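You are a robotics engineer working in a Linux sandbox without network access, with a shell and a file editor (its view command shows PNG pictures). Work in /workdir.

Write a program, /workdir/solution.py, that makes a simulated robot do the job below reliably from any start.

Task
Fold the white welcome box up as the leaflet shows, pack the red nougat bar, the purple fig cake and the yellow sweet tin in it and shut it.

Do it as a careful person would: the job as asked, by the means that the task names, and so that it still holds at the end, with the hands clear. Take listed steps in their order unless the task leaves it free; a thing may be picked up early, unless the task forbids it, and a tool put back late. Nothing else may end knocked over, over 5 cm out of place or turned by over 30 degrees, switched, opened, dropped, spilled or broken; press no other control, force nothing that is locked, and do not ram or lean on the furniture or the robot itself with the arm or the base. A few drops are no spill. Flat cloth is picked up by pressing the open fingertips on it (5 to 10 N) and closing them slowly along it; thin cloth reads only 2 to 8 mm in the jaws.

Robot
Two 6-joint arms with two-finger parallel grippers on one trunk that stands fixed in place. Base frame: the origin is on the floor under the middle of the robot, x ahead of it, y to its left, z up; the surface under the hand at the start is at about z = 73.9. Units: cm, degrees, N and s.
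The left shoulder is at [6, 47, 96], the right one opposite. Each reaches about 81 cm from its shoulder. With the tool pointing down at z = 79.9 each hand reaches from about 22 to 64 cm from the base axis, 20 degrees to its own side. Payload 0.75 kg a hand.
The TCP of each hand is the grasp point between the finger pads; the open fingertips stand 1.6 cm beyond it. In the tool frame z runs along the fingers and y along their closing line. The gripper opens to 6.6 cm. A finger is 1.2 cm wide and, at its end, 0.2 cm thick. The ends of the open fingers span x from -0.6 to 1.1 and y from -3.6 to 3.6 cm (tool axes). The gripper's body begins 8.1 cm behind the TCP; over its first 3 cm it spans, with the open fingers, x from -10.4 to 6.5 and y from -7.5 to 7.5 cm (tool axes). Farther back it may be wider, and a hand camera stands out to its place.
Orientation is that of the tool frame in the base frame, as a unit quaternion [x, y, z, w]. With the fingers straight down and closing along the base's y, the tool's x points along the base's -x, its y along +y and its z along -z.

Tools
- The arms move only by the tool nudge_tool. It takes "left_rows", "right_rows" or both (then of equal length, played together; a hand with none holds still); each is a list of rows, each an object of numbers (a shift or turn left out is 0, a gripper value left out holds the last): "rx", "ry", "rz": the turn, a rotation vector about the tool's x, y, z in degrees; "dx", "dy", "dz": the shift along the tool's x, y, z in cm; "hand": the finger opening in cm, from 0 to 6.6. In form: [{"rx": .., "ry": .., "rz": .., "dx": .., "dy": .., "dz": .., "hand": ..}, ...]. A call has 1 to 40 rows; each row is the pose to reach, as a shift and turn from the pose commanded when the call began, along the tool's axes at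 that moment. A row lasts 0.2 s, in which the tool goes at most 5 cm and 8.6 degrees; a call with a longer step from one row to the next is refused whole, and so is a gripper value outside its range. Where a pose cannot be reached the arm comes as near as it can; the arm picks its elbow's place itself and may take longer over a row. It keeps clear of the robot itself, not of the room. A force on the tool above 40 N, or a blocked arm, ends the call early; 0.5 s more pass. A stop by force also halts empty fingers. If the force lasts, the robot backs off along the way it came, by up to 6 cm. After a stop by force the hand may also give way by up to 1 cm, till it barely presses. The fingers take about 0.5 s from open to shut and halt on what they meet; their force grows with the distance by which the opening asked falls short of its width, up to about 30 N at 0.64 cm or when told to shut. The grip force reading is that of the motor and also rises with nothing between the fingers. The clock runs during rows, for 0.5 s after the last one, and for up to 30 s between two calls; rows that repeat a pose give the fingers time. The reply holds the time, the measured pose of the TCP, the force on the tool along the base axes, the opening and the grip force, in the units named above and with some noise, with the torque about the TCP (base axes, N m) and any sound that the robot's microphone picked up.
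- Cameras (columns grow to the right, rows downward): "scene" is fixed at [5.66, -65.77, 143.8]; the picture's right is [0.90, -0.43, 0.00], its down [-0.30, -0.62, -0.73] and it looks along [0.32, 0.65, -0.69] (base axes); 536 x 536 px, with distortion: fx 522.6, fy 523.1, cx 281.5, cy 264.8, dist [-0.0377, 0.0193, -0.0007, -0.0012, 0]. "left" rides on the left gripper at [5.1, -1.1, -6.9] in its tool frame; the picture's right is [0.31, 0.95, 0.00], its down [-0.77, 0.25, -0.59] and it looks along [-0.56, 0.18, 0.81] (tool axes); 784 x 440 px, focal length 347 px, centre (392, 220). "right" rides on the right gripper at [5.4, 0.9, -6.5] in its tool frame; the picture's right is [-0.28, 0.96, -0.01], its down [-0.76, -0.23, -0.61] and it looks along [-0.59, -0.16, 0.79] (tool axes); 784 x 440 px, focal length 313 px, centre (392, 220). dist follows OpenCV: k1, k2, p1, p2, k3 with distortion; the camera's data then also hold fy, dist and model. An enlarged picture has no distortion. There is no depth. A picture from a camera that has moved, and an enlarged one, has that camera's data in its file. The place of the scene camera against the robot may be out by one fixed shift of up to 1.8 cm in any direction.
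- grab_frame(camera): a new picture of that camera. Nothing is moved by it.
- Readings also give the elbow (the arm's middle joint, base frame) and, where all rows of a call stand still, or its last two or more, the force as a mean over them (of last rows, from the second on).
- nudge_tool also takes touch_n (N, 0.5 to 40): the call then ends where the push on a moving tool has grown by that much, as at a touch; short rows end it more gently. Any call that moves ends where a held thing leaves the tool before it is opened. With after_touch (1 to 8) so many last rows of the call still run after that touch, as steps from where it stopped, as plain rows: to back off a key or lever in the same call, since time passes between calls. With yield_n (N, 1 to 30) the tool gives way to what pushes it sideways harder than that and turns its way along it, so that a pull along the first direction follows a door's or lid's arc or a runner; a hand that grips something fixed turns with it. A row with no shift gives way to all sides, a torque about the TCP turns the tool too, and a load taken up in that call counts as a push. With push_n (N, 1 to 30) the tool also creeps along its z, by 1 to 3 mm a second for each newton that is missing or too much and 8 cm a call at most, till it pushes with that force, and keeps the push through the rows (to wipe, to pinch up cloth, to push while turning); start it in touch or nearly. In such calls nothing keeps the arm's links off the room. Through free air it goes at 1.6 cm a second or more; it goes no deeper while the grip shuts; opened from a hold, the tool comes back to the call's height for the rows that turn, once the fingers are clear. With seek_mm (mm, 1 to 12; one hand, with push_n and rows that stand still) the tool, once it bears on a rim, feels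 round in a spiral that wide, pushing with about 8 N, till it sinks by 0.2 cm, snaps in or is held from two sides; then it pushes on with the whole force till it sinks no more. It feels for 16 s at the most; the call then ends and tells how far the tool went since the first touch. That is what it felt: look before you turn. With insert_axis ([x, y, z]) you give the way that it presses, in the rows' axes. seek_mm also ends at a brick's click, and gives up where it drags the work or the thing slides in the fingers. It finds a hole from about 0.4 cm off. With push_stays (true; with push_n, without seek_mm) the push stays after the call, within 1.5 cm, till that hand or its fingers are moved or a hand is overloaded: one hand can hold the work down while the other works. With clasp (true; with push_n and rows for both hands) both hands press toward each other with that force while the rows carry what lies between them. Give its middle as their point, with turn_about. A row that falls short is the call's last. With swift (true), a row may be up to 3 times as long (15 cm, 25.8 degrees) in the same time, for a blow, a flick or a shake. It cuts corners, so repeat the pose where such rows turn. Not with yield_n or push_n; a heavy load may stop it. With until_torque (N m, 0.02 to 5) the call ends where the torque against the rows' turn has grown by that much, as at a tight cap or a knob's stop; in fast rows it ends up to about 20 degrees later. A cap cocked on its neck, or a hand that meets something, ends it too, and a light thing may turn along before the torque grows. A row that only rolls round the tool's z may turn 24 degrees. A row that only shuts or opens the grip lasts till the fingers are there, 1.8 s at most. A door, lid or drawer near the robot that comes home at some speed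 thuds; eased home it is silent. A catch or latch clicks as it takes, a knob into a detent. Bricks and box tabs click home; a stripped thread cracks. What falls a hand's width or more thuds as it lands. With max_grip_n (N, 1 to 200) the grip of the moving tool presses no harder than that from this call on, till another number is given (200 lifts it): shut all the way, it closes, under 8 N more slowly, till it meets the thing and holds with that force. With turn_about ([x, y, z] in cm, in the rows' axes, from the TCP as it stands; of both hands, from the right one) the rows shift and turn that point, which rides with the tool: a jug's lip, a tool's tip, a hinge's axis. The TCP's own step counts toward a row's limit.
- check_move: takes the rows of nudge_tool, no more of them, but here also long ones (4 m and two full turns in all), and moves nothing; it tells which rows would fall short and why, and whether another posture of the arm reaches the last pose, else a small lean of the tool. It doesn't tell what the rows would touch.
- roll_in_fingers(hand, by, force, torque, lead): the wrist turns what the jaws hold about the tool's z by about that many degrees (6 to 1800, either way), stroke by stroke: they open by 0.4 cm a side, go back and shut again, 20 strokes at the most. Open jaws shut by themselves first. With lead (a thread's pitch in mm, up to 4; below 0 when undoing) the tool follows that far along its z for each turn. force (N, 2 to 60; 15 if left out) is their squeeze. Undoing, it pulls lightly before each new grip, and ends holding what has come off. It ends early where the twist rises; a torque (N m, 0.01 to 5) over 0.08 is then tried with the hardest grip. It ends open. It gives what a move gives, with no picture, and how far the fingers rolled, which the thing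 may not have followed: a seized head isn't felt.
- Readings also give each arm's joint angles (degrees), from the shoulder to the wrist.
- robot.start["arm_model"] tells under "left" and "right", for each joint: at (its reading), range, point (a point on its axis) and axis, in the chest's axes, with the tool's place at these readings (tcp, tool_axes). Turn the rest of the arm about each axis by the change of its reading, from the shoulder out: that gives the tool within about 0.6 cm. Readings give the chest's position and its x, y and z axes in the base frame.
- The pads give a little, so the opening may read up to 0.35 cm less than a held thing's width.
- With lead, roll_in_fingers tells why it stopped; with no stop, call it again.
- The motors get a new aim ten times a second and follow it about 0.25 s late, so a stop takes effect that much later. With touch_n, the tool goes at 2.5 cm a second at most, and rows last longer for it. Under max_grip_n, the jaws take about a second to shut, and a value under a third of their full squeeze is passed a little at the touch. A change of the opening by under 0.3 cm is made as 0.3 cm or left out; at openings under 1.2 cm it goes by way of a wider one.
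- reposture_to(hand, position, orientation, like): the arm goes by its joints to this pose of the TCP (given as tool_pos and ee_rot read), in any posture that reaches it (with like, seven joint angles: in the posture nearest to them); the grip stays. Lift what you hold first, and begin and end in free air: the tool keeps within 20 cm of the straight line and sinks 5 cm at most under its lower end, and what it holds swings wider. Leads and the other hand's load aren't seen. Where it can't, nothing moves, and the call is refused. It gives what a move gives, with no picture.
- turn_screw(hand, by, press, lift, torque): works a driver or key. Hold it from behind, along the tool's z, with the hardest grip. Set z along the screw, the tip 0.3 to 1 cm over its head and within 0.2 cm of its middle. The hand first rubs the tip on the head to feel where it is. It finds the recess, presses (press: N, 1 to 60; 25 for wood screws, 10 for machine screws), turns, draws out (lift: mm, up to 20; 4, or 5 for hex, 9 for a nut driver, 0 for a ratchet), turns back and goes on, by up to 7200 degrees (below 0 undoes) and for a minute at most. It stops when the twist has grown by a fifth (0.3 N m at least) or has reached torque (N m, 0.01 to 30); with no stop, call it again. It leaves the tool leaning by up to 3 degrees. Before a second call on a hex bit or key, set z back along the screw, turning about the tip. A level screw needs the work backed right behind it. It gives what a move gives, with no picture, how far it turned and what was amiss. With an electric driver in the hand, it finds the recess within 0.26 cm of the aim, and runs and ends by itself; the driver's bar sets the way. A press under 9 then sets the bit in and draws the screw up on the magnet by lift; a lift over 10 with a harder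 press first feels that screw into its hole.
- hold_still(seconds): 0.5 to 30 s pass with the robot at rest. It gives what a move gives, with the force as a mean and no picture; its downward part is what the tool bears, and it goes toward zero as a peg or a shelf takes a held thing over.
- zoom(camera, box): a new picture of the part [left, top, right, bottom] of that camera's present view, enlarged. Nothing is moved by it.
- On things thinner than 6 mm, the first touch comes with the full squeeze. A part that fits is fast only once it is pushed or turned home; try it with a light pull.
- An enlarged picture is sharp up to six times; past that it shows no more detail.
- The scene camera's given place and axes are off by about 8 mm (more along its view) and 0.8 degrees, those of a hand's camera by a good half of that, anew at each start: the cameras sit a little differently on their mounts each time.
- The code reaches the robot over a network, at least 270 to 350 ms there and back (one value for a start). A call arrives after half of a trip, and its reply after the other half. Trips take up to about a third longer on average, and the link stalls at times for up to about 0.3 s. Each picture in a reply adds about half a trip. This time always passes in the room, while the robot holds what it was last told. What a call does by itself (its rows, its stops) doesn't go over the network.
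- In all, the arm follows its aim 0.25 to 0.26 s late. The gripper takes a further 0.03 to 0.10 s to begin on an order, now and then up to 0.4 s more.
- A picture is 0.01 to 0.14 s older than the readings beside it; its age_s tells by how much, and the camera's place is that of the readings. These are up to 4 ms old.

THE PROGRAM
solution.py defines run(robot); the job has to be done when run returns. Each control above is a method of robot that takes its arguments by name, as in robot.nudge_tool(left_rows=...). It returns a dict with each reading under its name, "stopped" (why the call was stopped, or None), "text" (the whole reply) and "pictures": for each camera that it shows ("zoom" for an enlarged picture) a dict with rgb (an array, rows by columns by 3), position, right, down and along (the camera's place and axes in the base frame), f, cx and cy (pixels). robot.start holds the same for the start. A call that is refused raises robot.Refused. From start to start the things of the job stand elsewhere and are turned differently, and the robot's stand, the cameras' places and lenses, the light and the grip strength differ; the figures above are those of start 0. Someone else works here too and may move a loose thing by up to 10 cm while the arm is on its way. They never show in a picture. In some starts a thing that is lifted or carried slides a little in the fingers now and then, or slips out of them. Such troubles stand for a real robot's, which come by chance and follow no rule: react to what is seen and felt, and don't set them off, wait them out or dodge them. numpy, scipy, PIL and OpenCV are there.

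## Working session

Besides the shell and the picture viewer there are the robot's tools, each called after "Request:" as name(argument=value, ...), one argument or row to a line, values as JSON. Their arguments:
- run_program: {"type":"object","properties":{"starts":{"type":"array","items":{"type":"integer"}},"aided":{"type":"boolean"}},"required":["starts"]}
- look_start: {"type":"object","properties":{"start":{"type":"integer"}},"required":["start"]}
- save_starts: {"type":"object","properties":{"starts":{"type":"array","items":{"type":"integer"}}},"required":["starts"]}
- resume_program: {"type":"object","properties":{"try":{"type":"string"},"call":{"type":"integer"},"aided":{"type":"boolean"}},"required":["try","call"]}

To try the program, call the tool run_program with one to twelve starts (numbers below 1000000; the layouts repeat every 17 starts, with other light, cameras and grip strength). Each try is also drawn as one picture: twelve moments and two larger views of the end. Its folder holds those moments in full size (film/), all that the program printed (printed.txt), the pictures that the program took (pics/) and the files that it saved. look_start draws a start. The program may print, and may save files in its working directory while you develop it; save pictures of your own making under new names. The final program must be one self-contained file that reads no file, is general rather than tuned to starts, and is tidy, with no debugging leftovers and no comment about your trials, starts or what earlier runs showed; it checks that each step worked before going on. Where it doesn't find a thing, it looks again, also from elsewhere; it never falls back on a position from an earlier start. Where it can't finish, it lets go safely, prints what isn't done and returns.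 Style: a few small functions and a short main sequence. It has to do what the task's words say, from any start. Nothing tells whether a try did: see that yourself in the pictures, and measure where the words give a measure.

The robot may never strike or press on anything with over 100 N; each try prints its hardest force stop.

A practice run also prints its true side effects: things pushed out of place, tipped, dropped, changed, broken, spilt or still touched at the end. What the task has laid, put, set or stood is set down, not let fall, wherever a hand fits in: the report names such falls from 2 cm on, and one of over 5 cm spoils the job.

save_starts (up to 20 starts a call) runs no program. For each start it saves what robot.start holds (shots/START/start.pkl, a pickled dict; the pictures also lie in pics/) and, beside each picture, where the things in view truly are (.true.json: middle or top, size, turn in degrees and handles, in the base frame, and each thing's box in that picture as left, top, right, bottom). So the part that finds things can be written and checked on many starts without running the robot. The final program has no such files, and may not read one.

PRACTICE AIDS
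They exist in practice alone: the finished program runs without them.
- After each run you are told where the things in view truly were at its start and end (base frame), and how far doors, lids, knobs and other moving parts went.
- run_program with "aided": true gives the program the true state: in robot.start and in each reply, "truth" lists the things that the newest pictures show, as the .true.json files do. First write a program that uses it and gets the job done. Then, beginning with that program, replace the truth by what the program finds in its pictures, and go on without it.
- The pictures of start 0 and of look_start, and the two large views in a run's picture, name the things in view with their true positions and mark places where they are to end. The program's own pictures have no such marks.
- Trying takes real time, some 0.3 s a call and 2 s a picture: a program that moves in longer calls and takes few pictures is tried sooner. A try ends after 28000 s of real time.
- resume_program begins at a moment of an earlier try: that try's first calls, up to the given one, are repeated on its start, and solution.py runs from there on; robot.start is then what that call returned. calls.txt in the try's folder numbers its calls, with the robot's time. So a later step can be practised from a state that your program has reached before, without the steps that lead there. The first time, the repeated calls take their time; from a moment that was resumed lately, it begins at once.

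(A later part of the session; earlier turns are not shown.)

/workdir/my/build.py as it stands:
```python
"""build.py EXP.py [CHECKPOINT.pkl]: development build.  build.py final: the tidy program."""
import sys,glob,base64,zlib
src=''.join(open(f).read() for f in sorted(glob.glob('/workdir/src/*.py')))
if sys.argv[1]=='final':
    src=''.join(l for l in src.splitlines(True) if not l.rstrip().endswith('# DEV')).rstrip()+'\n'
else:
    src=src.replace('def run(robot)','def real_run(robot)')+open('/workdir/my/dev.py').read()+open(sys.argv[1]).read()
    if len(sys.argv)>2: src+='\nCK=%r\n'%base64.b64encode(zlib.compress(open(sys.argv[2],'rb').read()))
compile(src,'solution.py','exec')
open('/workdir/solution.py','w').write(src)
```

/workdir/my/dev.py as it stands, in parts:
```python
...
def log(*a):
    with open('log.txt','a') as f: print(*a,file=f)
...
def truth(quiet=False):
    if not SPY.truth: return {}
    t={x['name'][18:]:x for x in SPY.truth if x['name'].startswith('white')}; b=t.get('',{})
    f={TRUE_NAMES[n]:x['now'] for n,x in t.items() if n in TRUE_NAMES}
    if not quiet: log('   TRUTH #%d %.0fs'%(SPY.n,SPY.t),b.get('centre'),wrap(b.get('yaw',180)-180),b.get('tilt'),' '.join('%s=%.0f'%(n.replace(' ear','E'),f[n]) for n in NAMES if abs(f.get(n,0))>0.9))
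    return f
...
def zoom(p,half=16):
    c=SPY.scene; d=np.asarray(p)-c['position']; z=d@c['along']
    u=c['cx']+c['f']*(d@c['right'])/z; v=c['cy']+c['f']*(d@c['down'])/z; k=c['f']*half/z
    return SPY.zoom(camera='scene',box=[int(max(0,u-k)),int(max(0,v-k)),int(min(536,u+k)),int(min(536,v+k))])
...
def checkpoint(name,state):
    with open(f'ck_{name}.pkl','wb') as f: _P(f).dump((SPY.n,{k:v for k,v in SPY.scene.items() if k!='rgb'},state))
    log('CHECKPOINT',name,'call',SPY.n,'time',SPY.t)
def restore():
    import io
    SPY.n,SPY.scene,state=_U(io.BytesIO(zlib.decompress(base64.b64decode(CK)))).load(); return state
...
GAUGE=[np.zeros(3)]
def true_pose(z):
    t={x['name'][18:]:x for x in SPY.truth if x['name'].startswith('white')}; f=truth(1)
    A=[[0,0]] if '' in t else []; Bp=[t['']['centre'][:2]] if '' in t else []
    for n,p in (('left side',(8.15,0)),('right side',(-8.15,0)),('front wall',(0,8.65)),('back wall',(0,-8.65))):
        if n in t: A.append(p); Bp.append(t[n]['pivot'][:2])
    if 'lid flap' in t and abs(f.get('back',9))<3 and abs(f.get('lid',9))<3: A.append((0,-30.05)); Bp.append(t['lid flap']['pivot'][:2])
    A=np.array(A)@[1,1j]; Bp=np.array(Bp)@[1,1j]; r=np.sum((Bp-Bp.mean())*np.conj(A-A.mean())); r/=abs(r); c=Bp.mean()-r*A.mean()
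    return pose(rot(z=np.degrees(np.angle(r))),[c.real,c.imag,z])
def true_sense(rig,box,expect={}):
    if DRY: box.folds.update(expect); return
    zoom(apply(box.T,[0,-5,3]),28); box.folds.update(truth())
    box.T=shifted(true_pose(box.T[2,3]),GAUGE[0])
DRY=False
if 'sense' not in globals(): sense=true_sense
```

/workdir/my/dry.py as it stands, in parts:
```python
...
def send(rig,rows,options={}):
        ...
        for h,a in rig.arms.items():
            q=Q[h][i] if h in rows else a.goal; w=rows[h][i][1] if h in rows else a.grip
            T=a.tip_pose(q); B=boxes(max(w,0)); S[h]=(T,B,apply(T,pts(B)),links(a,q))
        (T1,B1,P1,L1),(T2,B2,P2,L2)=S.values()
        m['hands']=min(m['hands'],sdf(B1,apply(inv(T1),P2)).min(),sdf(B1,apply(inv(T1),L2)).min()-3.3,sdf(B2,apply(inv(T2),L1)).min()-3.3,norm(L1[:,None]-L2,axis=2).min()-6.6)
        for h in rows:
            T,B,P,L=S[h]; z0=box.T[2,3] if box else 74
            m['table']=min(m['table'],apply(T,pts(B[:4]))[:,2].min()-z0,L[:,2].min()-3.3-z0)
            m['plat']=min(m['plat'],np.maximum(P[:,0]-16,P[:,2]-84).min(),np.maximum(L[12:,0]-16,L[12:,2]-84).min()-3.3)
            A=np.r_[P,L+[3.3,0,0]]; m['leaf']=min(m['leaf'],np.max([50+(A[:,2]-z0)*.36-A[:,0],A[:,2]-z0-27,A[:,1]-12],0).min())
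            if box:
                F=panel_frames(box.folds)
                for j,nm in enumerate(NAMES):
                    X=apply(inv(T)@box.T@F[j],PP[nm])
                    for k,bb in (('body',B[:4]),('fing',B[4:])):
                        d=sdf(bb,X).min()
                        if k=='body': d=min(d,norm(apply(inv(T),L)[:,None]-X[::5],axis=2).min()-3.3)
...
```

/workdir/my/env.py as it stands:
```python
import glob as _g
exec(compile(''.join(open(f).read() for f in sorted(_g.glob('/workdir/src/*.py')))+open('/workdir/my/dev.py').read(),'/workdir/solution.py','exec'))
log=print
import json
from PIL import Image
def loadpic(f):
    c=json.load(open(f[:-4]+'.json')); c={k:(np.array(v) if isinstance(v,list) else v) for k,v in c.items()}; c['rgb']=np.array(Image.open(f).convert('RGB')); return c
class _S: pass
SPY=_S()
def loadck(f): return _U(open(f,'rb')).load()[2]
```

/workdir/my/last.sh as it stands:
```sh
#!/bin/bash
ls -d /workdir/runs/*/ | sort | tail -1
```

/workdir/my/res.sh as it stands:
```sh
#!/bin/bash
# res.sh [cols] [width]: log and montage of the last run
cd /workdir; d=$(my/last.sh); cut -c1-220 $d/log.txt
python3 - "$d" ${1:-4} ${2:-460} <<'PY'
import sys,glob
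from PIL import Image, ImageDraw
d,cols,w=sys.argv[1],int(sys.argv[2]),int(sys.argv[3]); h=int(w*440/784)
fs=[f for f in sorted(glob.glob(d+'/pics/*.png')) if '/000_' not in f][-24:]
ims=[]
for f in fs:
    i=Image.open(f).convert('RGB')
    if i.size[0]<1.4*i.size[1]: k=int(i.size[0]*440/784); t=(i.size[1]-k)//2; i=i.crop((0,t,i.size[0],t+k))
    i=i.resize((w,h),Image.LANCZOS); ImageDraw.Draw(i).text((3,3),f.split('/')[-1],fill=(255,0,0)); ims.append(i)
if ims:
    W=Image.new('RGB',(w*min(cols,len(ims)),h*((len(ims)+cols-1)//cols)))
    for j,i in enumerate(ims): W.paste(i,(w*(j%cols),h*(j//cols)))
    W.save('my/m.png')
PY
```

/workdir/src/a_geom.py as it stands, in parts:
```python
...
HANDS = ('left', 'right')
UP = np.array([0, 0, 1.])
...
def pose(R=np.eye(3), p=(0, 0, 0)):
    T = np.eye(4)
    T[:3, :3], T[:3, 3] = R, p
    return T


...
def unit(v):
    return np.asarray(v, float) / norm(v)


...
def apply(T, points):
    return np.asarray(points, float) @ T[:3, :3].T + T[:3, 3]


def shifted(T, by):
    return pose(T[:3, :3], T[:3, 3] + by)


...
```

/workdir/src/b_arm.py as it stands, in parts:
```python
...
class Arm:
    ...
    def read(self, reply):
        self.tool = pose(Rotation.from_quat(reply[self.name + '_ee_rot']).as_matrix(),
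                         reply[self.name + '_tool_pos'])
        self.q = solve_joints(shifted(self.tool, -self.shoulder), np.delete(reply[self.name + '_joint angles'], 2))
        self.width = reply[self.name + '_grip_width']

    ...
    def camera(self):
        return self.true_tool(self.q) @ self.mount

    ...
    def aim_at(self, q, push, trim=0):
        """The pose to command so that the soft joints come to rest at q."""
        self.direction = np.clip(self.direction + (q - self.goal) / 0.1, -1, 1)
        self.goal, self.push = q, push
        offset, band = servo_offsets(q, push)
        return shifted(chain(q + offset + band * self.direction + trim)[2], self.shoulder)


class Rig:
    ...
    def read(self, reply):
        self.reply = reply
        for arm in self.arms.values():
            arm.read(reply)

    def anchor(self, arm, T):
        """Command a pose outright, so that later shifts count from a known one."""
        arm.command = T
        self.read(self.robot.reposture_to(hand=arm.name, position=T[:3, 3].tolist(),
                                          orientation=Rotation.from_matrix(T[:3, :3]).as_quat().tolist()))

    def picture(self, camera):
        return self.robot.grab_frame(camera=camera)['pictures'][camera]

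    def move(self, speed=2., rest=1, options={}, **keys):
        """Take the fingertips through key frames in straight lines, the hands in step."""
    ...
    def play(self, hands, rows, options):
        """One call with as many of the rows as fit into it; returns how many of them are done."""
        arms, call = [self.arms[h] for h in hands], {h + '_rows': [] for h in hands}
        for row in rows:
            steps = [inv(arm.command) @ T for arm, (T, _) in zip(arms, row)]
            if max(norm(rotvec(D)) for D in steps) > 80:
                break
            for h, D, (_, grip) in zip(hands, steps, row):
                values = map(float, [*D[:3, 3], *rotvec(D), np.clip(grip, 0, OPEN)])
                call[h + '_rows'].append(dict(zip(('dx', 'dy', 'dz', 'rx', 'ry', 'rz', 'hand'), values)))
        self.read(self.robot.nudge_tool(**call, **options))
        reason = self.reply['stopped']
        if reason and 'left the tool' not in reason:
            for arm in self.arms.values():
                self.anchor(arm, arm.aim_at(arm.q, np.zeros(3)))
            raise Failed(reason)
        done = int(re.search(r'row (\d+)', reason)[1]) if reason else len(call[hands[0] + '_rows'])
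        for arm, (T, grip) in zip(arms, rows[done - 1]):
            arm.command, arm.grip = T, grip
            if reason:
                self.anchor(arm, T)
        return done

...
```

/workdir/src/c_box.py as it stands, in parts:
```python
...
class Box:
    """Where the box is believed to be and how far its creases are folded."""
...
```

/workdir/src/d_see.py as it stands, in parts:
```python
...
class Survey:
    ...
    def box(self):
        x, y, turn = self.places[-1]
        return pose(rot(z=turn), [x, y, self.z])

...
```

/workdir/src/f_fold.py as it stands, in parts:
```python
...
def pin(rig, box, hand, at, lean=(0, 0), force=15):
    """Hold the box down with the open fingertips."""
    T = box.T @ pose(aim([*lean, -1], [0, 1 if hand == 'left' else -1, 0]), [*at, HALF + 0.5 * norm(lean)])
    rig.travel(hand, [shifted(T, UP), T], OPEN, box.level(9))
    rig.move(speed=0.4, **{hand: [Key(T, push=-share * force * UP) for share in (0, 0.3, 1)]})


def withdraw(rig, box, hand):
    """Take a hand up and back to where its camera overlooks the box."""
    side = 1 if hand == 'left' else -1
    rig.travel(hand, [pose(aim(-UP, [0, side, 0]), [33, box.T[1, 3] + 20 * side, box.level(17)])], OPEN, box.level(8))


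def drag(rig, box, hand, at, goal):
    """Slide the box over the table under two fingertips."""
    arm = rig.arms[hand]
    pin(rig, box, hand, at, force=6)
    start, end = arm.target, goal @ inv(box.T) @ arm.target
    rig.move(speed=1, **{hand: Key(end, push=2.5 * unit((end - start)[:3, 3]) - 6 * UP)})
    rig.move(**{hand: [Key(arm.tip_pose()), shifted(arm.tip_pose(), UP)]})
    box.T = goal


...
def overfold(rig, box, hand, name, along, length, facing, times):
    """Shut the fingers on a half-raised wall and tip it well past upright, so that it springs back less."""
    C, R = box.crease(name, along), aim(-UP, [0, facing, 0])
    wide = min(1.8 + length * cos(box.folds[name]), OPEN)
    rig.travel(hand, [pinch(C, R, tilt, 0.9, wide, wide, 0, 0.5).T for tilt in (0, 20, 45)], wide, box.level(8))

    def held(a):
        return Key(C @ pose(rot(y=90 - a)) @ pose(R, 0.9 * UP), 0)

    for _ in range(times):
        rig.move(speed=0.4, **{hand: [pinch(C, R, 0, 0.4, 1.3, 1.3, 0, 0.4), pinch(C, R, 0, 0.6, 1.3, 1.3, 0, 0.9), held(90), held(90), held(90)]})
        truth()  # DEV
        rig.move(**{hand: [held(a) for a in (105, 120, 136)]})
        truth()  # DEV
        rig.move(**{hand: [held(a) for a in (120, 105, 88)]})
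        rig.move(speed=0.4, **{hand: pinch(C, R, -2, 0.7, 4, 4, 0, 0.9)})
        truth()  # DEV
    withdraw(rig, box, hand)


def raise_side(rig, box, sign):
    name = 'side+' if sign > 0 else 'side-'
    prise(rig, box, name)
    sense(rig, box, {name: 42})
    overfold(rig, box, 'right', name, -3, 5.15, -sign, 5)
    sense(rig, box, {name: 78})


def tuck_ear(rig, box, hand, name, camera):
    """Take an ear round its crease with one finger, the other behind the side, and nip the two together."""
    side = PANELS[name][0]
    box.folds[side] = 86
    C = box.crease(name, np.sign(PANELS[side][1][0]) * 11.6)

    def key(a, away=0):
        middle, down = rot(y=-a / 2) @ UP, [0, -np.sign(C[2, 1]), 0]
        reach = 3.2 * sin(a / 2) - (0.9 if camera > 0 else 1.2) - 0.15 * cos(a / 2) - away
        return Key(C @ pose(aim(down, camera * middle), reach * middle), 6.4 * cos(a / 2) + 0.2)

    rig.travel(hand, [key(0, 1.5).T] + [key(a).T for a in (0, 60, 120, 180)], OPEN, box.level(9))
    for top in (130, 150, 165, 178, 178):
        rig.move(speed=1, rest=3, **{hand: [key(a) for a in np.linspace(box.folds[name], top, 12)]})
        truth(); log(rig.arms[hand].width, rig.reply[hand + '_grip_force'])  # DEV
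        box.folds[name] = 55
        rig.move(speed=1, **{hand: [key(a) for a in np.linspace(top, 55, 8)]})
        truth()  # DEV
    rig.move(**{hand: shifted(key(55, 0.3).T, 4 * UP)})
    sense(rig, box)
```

```bash
cd /workdir
python3 - <<'E'
s=open('src/b_arm.py').read()
s=s.replace('''            if reason:
                self.anchor(arm, T)
''','''            if any(key.startswith(arm.name + ' hand out of reach') for key in reply):
                log('   !! out of reach', arm.name, [v for k, v in reply.items() if 'out of reach' in k])  # DEV
                self.anchor(arm, arm.aim_at(arm.q, np.zeros(3)))
            elif reason:
                self.anchor(arm, T)
''').replace('''        self.read(self.robot.nudge_tool(**call, **options))
        reason = self.reply['stopped']
''','''        reply = self.robot.nudge_tool(**call, **options)
        self.read(reply)
        reason = reply['stopped']
''')
open('src/b_arm.py','w').write(s)
s=open('my/dev.py').read()
s=s.replace("def true_pose(z):\n    t={x['name'][18:]:x for x in SPY.truth if x['name'].startswith('white')}; f=truth(1)","def true_pose(z):\n    t={x['name'][18:]:x for x in SPY.truth if x['name'].startswith('white')}; f=truth(1)")
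i=s.index('def true_sense'); j=s.index('DRY=False')
s=s[:i]+'''def true_sense(rig,box,expect={}):
    box.folds.update(expect)
    if DRY: return
    pics={}; things={}; prior=(box.T.copy(),dict(box.folds))
    for h in HANDS: pics[h]=(rig.picture(h),rig.arms[h].camera()); things.update({x['name']:x for x in SPY.truth})
    zoom(apply(box.T,[0,-5,3]),28); things.update({x['name']:x for x in SPY.truth}); SPY.truth=list(things.values())
    box.folds.update(truth()); box.T=shifted(true_pose(box.T[2,3]),GAUGE[0])
    pickle.dump((pics,prior,(box.T,dict(box.folds))),open('sense_%03d.pkl'%SPY.n,'wb'))
'''+s[j:]
open('my/dev.py','w').write(s)
s=open('src/f_fold.py').read()
s=s.replace("force=6)","force=14)").replace("push=2.5 * unit((end - start)[:3, 3]) - 6 * UP","push=5 * unit((end - start)[:3, 3]) - 14 * UP")
s=s.replace("name, -3, 5.15, -sign, 5)","name, -4.5, 5.15, -sign, 4)")
s=s.replace("held(90), held(90), held(90)]})\n        truth()  # DEV\n","held(90), held(90), held(90)]})\n").replace("(105, 120, 136)]})\n        truth()  # DEV\n        rig.move(**{hand: [held(a) for a in (120, 105, 88)]})","(105, 120, 136, 136, 136, 120, 105, 88)]})")
s=s.replace("rig.move(**{hand: shifted(key(55, 0.3).T, 4 * UP)})","rig.move(**{hand: shifted(key(55, 0.3).T, 4 * UP)})\n    withdraw(rig, box, hand)")
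open('src/f_fold.py','w').write(s)
s=open('my/dry.py').read()
s=s.replace("np.maximum(P[:,0]-16,P[:,2]-84)","np.maximum(P[:,0]-16.8,P[:,2]-87)")
open('my/dry.py','w').write(s)
E
cat > my/e6.py <<'E'
def main(robot):
    rig,sv=restore(); box=Box(sv.box); GAUGE[0]=np.array([-.54,0,0])
    for a in rig.arms.values(): a.tip=a.tip+[0,0,.15]
    def go(x,y):
        drag(rig,box,'right',(0,-4),pose(p=[x,y,box.T[2,3]])); withdraw(rig,box,'right'); sense(rig,box)
    sense(rig,box)
    raise_side(rig,box,1)
    go(39.5,-6)
    raise_side(rig,box,-1)
    go(35,-2)
    checkpoint('sides',(rig,sv,box))
    pin(rig,box,'right',(0,-17),(0,.2))
    for s in '+-': tuck_ear(rig,box,'left','front ear'+s,-1)
    checkpoint('fears',(rig,sv,box))
E
python3 my/dry.py my/e6.py runs/008_start11/ck_cal.pkl 2>&1 | awk '!s[$0]++' | grep 'room\|Fail\|=-\|=0\|time\|plat=1' | grep -v fing ; python3 my/build.py my/e6.py runs/008_start11/ck_cal.pkl
```

```text
raise_side>overfold r 21 table=1.4 body=1.4floor right room=8 [ 42.  62.  58.  28.  94. -55.] 
tuck_ear>travel l 19 leaf=0.4 
tuck_ear>travel l 19 plat=-0.2 
tuck_ear l 27 plat=0.5 
tuck_ear l 15 plat=1.9 
tuck_ear l 16 plat=1.9 
tuck_ear l 15 plat=1.7 
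tuck_ear l 16 plat=1.7 
tuck_ear l 26 plat=1.6 
tuck_ear l 16 plat=1.6 
time [324.40000000000003]
```

Request:
resume_program(
  try="008_start11",
  call=63,
  aided=true,
)

```text
start 11: the program ran to its end; ended at 474 s after 131 calls; force stops 0; side effects: gift lid is still touched; picture: runs/033_start11/film.png
truly, at the start (base frame, cm): white welcome box middle [31.9, -5.5, 73.8], turned -180.0 degrees; red nougat bar middle [23.4, 24.8, 74.6], turned -79.0 degrees; white welcome box inside top [31.9, -5.7, 74.0], turned -180.0 degrees; purple fig cake middle [32.1, 43.4, 74.7], turned -91.0 degrees; yellow sweet tin middle [33.0, 29.5, 74.7], turned 93.0 degrees; white welcome box left side middle [42.6, -5.5, 73.8], turned to -0.0 degrees (shut 90.0, open 0.0); white welcome box front wall middle [31.9, 5.7, 73.8], turned to -0.0 degrees (shut 90.0, open 0.0); white welcome box left front ear middle [42.6, 5.7, 73.8], turned to -0.0 degrees (shut 90.0, open 0.0); white welcome box wall top middle [31.9, 8.6, 73.8], turned to -0.0 degrees (shut 90.0, open 0.0); white welcome box back wall middle [31.9, -16.8, 73.8], turned to -0.0 degrees (shut 90.0, open 0.0); white welcome box right side middle [21.2, -5.5, 73.8], turned to -0.0 degrees (shut 90.0, open 0.0); white welcome box left back ear middle [42.6, -16.7, 73.8], turned to 0.0 degrees (shut 90.0, open 0.0); white welcome box inner wall middle [31.9, 11.4, 73.8], turned to -0.0 degrees (shut 90.0, open 0.0); white welcome box right front ear middle [21.2, 5.7, 73.8], turned to -0.0 degrees (shut 90.0, open 0.0); tennis ball middle [55.2, 31.5, 77.4], turned 118.0 degrees; white welcome box right back ear middle [21.2, -16.7, 73.8], turned to 0.0 degrees (shut 90.0, open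 0.0)
truly, at the end (base frame, cm): white welcome box middle [35.6, -2.1, 73.9], turned 177.0 degrees; red nougat bar middle [23.4, 24.8, 74.6], turned -79.0 degrees; white welcome box inside top [35.6, -2.3, 74.0], turned 177.0 degrees; purple fig cake middle [32.1, 43.4, 74.7], turned -91.0 degrees; yellow sweet tin middle [33.0, 29.5, 74.7], turned 93.0 degrees; white welcome box lid middle [34.5, -24.0, 73.8], turned to 0.0 degrees (shut 90.0, open 0.0); white welcome box back wall middle [35.0, -13.3, 73.8], turned to -0.0 degrees (shut 90.0, open 0.0); white welcome box right lid wing middle [24.8, -23.8, 73.9], turned to 0.0 degrees (shut 90.0, open 0.0); white welcome box left lid wing middle [44.2, -24.8, 73.9], turned to 0.0 degrees (shut 90.0, open 0.0); white welcome box right back ear middle [24.4, -12.7, 73.9], turned to 0.2 degrees (shut 90.0, open 0.0); white welcome box left back ear middle [45.7, -13.8, 73.9], turned to 0.1 degrees (shut 90.0, open 0.0); white welcome box lid flap middle [34.0, -34.2, 73.8], turned to 0.0 degrees (shut 90.0, open 0.0); white welcome box inner wall middle [36.5, 14.8, 73.9], turned to -0.0 degrees (shut 90.0, open 0.0); white welcome box wall top middle [36.3, 12.0, 73.9], turned to -0.0 degrees (shut 90.0, open 0.0); white welcome box right side middle [24.9, -1.6, 73.9], turned to 0.0 degrees (shut 90.0, open 0.0); white welcome box left side middle [46.3, -2.7, 73.9], turned to 0.0 degrees (shut 90.0, open 0.0)
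truly, parts that move: white welcome box left side turns from 90 (shut) to 0 (open) degrees: -0 at the start, -0 to 9.2 on the way, 0 at the end; white welcome box front wall turns from 90 (shut) to 0 (open) degrees: -0 at the start, -0 to -0 on the way, 0 at the end; white welcome box left front ear turns from 90 (shut) to 0 (open) degrees: -0 at the start, -0 to -0 on the way, 0 at the end; white welcome box wall top turns from 90 (shut) to 0 (open) degrees: -0 at the start, -0 to -0 on the way, -0 at the end; white welcome box back wall turns from 90 (shut) to 0 (open) degrees: -0 at the start, -0 to -0 on the way, -0 at the end; white welcome box right side turns from 90 (shut) to 0 (open) degrees: -0 at the start, -0 to -0 on the way, 0 at the end; white welcome box left back ear turns from 90 (shut) to 0 (open) degrees: 0 at the start, 0 to 0.1 on the way, 0.1 at the end; white welcome box inner wall turns from 90 (shut) to 0 (open) degrees: -0 at the start, -0 to -0 on the way, -0 at the end
```

```bash
cd /workdir && my/res.sh 3 500
```

```text
   TRUTH #66 0s [31.9, -5.5, 73.8] 0.0 0 
down l [-0.97  0.35  5.6   0.17] w=6.58 F=0.0 r [-1.41  0.17  5.15 -0.14] w=6.56 F=0.1 phi 0.0 [30.92 -5.56]
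lift l [-0.98  0.35  5.6   0.18] w=6.58 F=0.1 r [-1.31  0.18  5.04  0.68] w=6.37 F=6.8 phi 9.1 [30.92 -5.56]
take l [-0.95  0.37  4.93  0.19] w=5.89 F=4.4 r [-1.33  0.19  5.02  0.69] w=6.37 F=7.1 phi 9.2 [30.92 -5.56]
roll l [-1.2   0.35  3.1   3.38] w=5.26 F=0.0 r [-1.28  0.16  5.1   0.09] w=6.38 F=7.6 phi 3.7 [30.84 -5.54]
shut l [-1.14  0.37  3.13  3.37] w=5.23 F=0.0 r [1.74 0.19 4.84 0.19] w=3.1 F=0.0 phi -0.0 [30.18 -4.94]
off l [-9.78 17.05 -3.43 17.06] w=6.37 F=0.0 r [1.33 0.47 2.17 0.47] w=0.85 F=0.0 phi 0.0 [29.78 -4.78]
   TRUTH #87 180s [30.3, -4.8, 73.9] -5.0 0 
   TRUTH #91 194s [30.3, -4.8, 73.9] -5.0 0 
   TRUTH #94 204s [30.3, -4.8, 73.9] -5.0 0 
   TRUTH #97 214s [30.3, -4.8, 73.9] -5.0 0 
   TRUTH #100 223s [30.3, -4.8, 73.9] -5.0 0 
   TRUTH #104 226s [30.3, -4.8, 73.9] -5.0 0 
   TRUTH #112 241s [39.0, -5.9, 73.9] -4.0 0 
down l [-0.26  0.4   6.12  0.26] w=6.38 F=0.7 r [-0.86  0.24  5.67 -0.06] w=6.54 F=0.0 phi 0.0 [38.52 -6.  ]
lift l [-0.28  0.39  6.08  0.25] w=6.37 F=0.6 r [-0.62  0.2   5.46  0.76] w=6.11 F=0.1 phi 0.0 [38.42 -6.07]
take l [-0.19  0.39  5.59  0.25] w=5.78 F=0.6 r [-0.61  0.2   5.47  0.76] w=6.11 F=0.1 phi 0.0 [38.42 -6.05]
roll l [-0.57  0.45  3.71  3.37] w=5.18 F=0.2 r [-0.59  0.2   5.99  0.22] w=6.58 F=0.0 phi 0.0 [38.44 -6.04]
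shut l [-0.58  0.44  3.69  3.38] w=5.18 F=0.0 r [0.34 0.21 3.49 0.23] w=3.15 F=0.0 phi 0.0 [38.36 -6.1 ]
off l [-4.21 16.97  2.33 16.96] w=6.56 F=0.1 r [0.43 0.46 1.17 0.46] w=0.74 F=0.1 phi -0.0 [38.68 -5.84]
   TRUTH #133 290s [39.2, -5.8, 73.9] -5.0 0 
   TRUTH #137 305s [39.2, -5.8, 73.9] -5.0 0 
   TRUTH #140 315s [39.2, -5.8, 73.9] -5.0 0 
   TRUTH #143 324s [39.2, -5.9, 73.9] -5.0 0 
   TRUTH #146 334s [39.2, -5.9, 73.9] -5.0 0 
   TRUTH #150 337s [39.2, -5.9, 73.9] -5.0 0 
   TRUTH #158 351s [35.6, -2.1, 73.9] -3.0 0 
CHECKPOINT sides call 158 time 350.6
   TRUTH #163 369s [35.6, -2.1, 73.9] -3.0 0 
2.86 0.1
   TRUTH #164 373s [35.6, -2.1, 73.9] -3.0 0 
   TRUTH #165 377s [35.6, -2.1, 73.9] -3.0 0 
1.86 0.0
   TRUTH #166 381s [35.6, -2.1, 73.9] -3.0 0 
   TRUTH #167 385s [35.6, -2.1, 73.9] -3.0 0 
1.06 0.0
   TRUTH #168 389s [35.6, -2.1, 73.9] -3.0 0 
   TRUTH #169 395s [35.6, -2.1, 73.9] -3.0 0 
0.35 0.1
   TRUTH #170 399s [35.6, -2.1, 73.9] -3.0 0 
   TRUTH #171 405s [35.6, -2.1, 73.9] -3.0 0 
0.22 0.0
   TRUTH #172 409s [35.6, -2.1, 73.9] -3.0 0 
   TRUTH #177 414s [35.6, -2.1, 73.9] -3.0 0 
   TRUTH #180 428s [35.6, -2.1, 73.9] -3.0 0 
2.93 0.1
   TRUTH #181 432s [35.6, -2.1, 73.9] -3.0 0 
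   TRUTH #182 435s [35.6, -2.1, 73.9] -3.0 0 
1.86 0.0
   TRUTH #183 440s [35.6, -2.1, 73.9] -3.0 0 
   TRUTH #184 443s [35.6, -2.1, 73.9] -3.0 0 
1.06 0.0
   TRUTH #185 448s [35.6, -2.1, 73.9] -3.0 0 
   TRUTH #186 454s [35.6, -2.1, 73.9] -3.0 0 
0.35 0.1
   TRUTH #187 458s [35.6, -2.1, 73.9] -3.0 0 
   TRUTH #188 464s [35.6, -2.1, 73.9] -3.0 0 
0.26 0.0
   TRUTH #189 468s [35.6, -2.1, 73.9] -3.0 0 
   TRUTH #194 472s [35.6, -2.1, 73.9] -3.0 0 
CHECKPOINT fears call 194 time 472.5
   TRUTH #194 472s [35.6, -2.1, 73.9] -3.0 0 
```

```bash
cd /workdir && ls && wc -l src/*.py my/*.py
```

```text
my
pics
runs
shots
solution.py
src
start0
   83 src/a_geom.py
  257 src/b_arm.py
  112 src/c_box.py
  215 src/d_see.py
  127 src/f_fold.py
   10 my/build.py
   22 my/calan.py
   24 my/calan2.py
   12 my/calan3.py
   23 my/calfit.py
   17 my/comp.py
   80 my/dev.py
   61 my/dry.py
   23 my/e1.py
   12 my/e2.py
   19 my/e3.py
   15 my/e4.py
   24 my/e5.py
   14 my/e6.py
   10 my/env.py
   11 my/lay.py
  134 my/lib0.py
   12 my/mont.py
   13 my/rect.py
   13 my/sil.py
    9 my/tiles.py
   11 my/tip.py
   99 my/vis0.py
 1462 total
```

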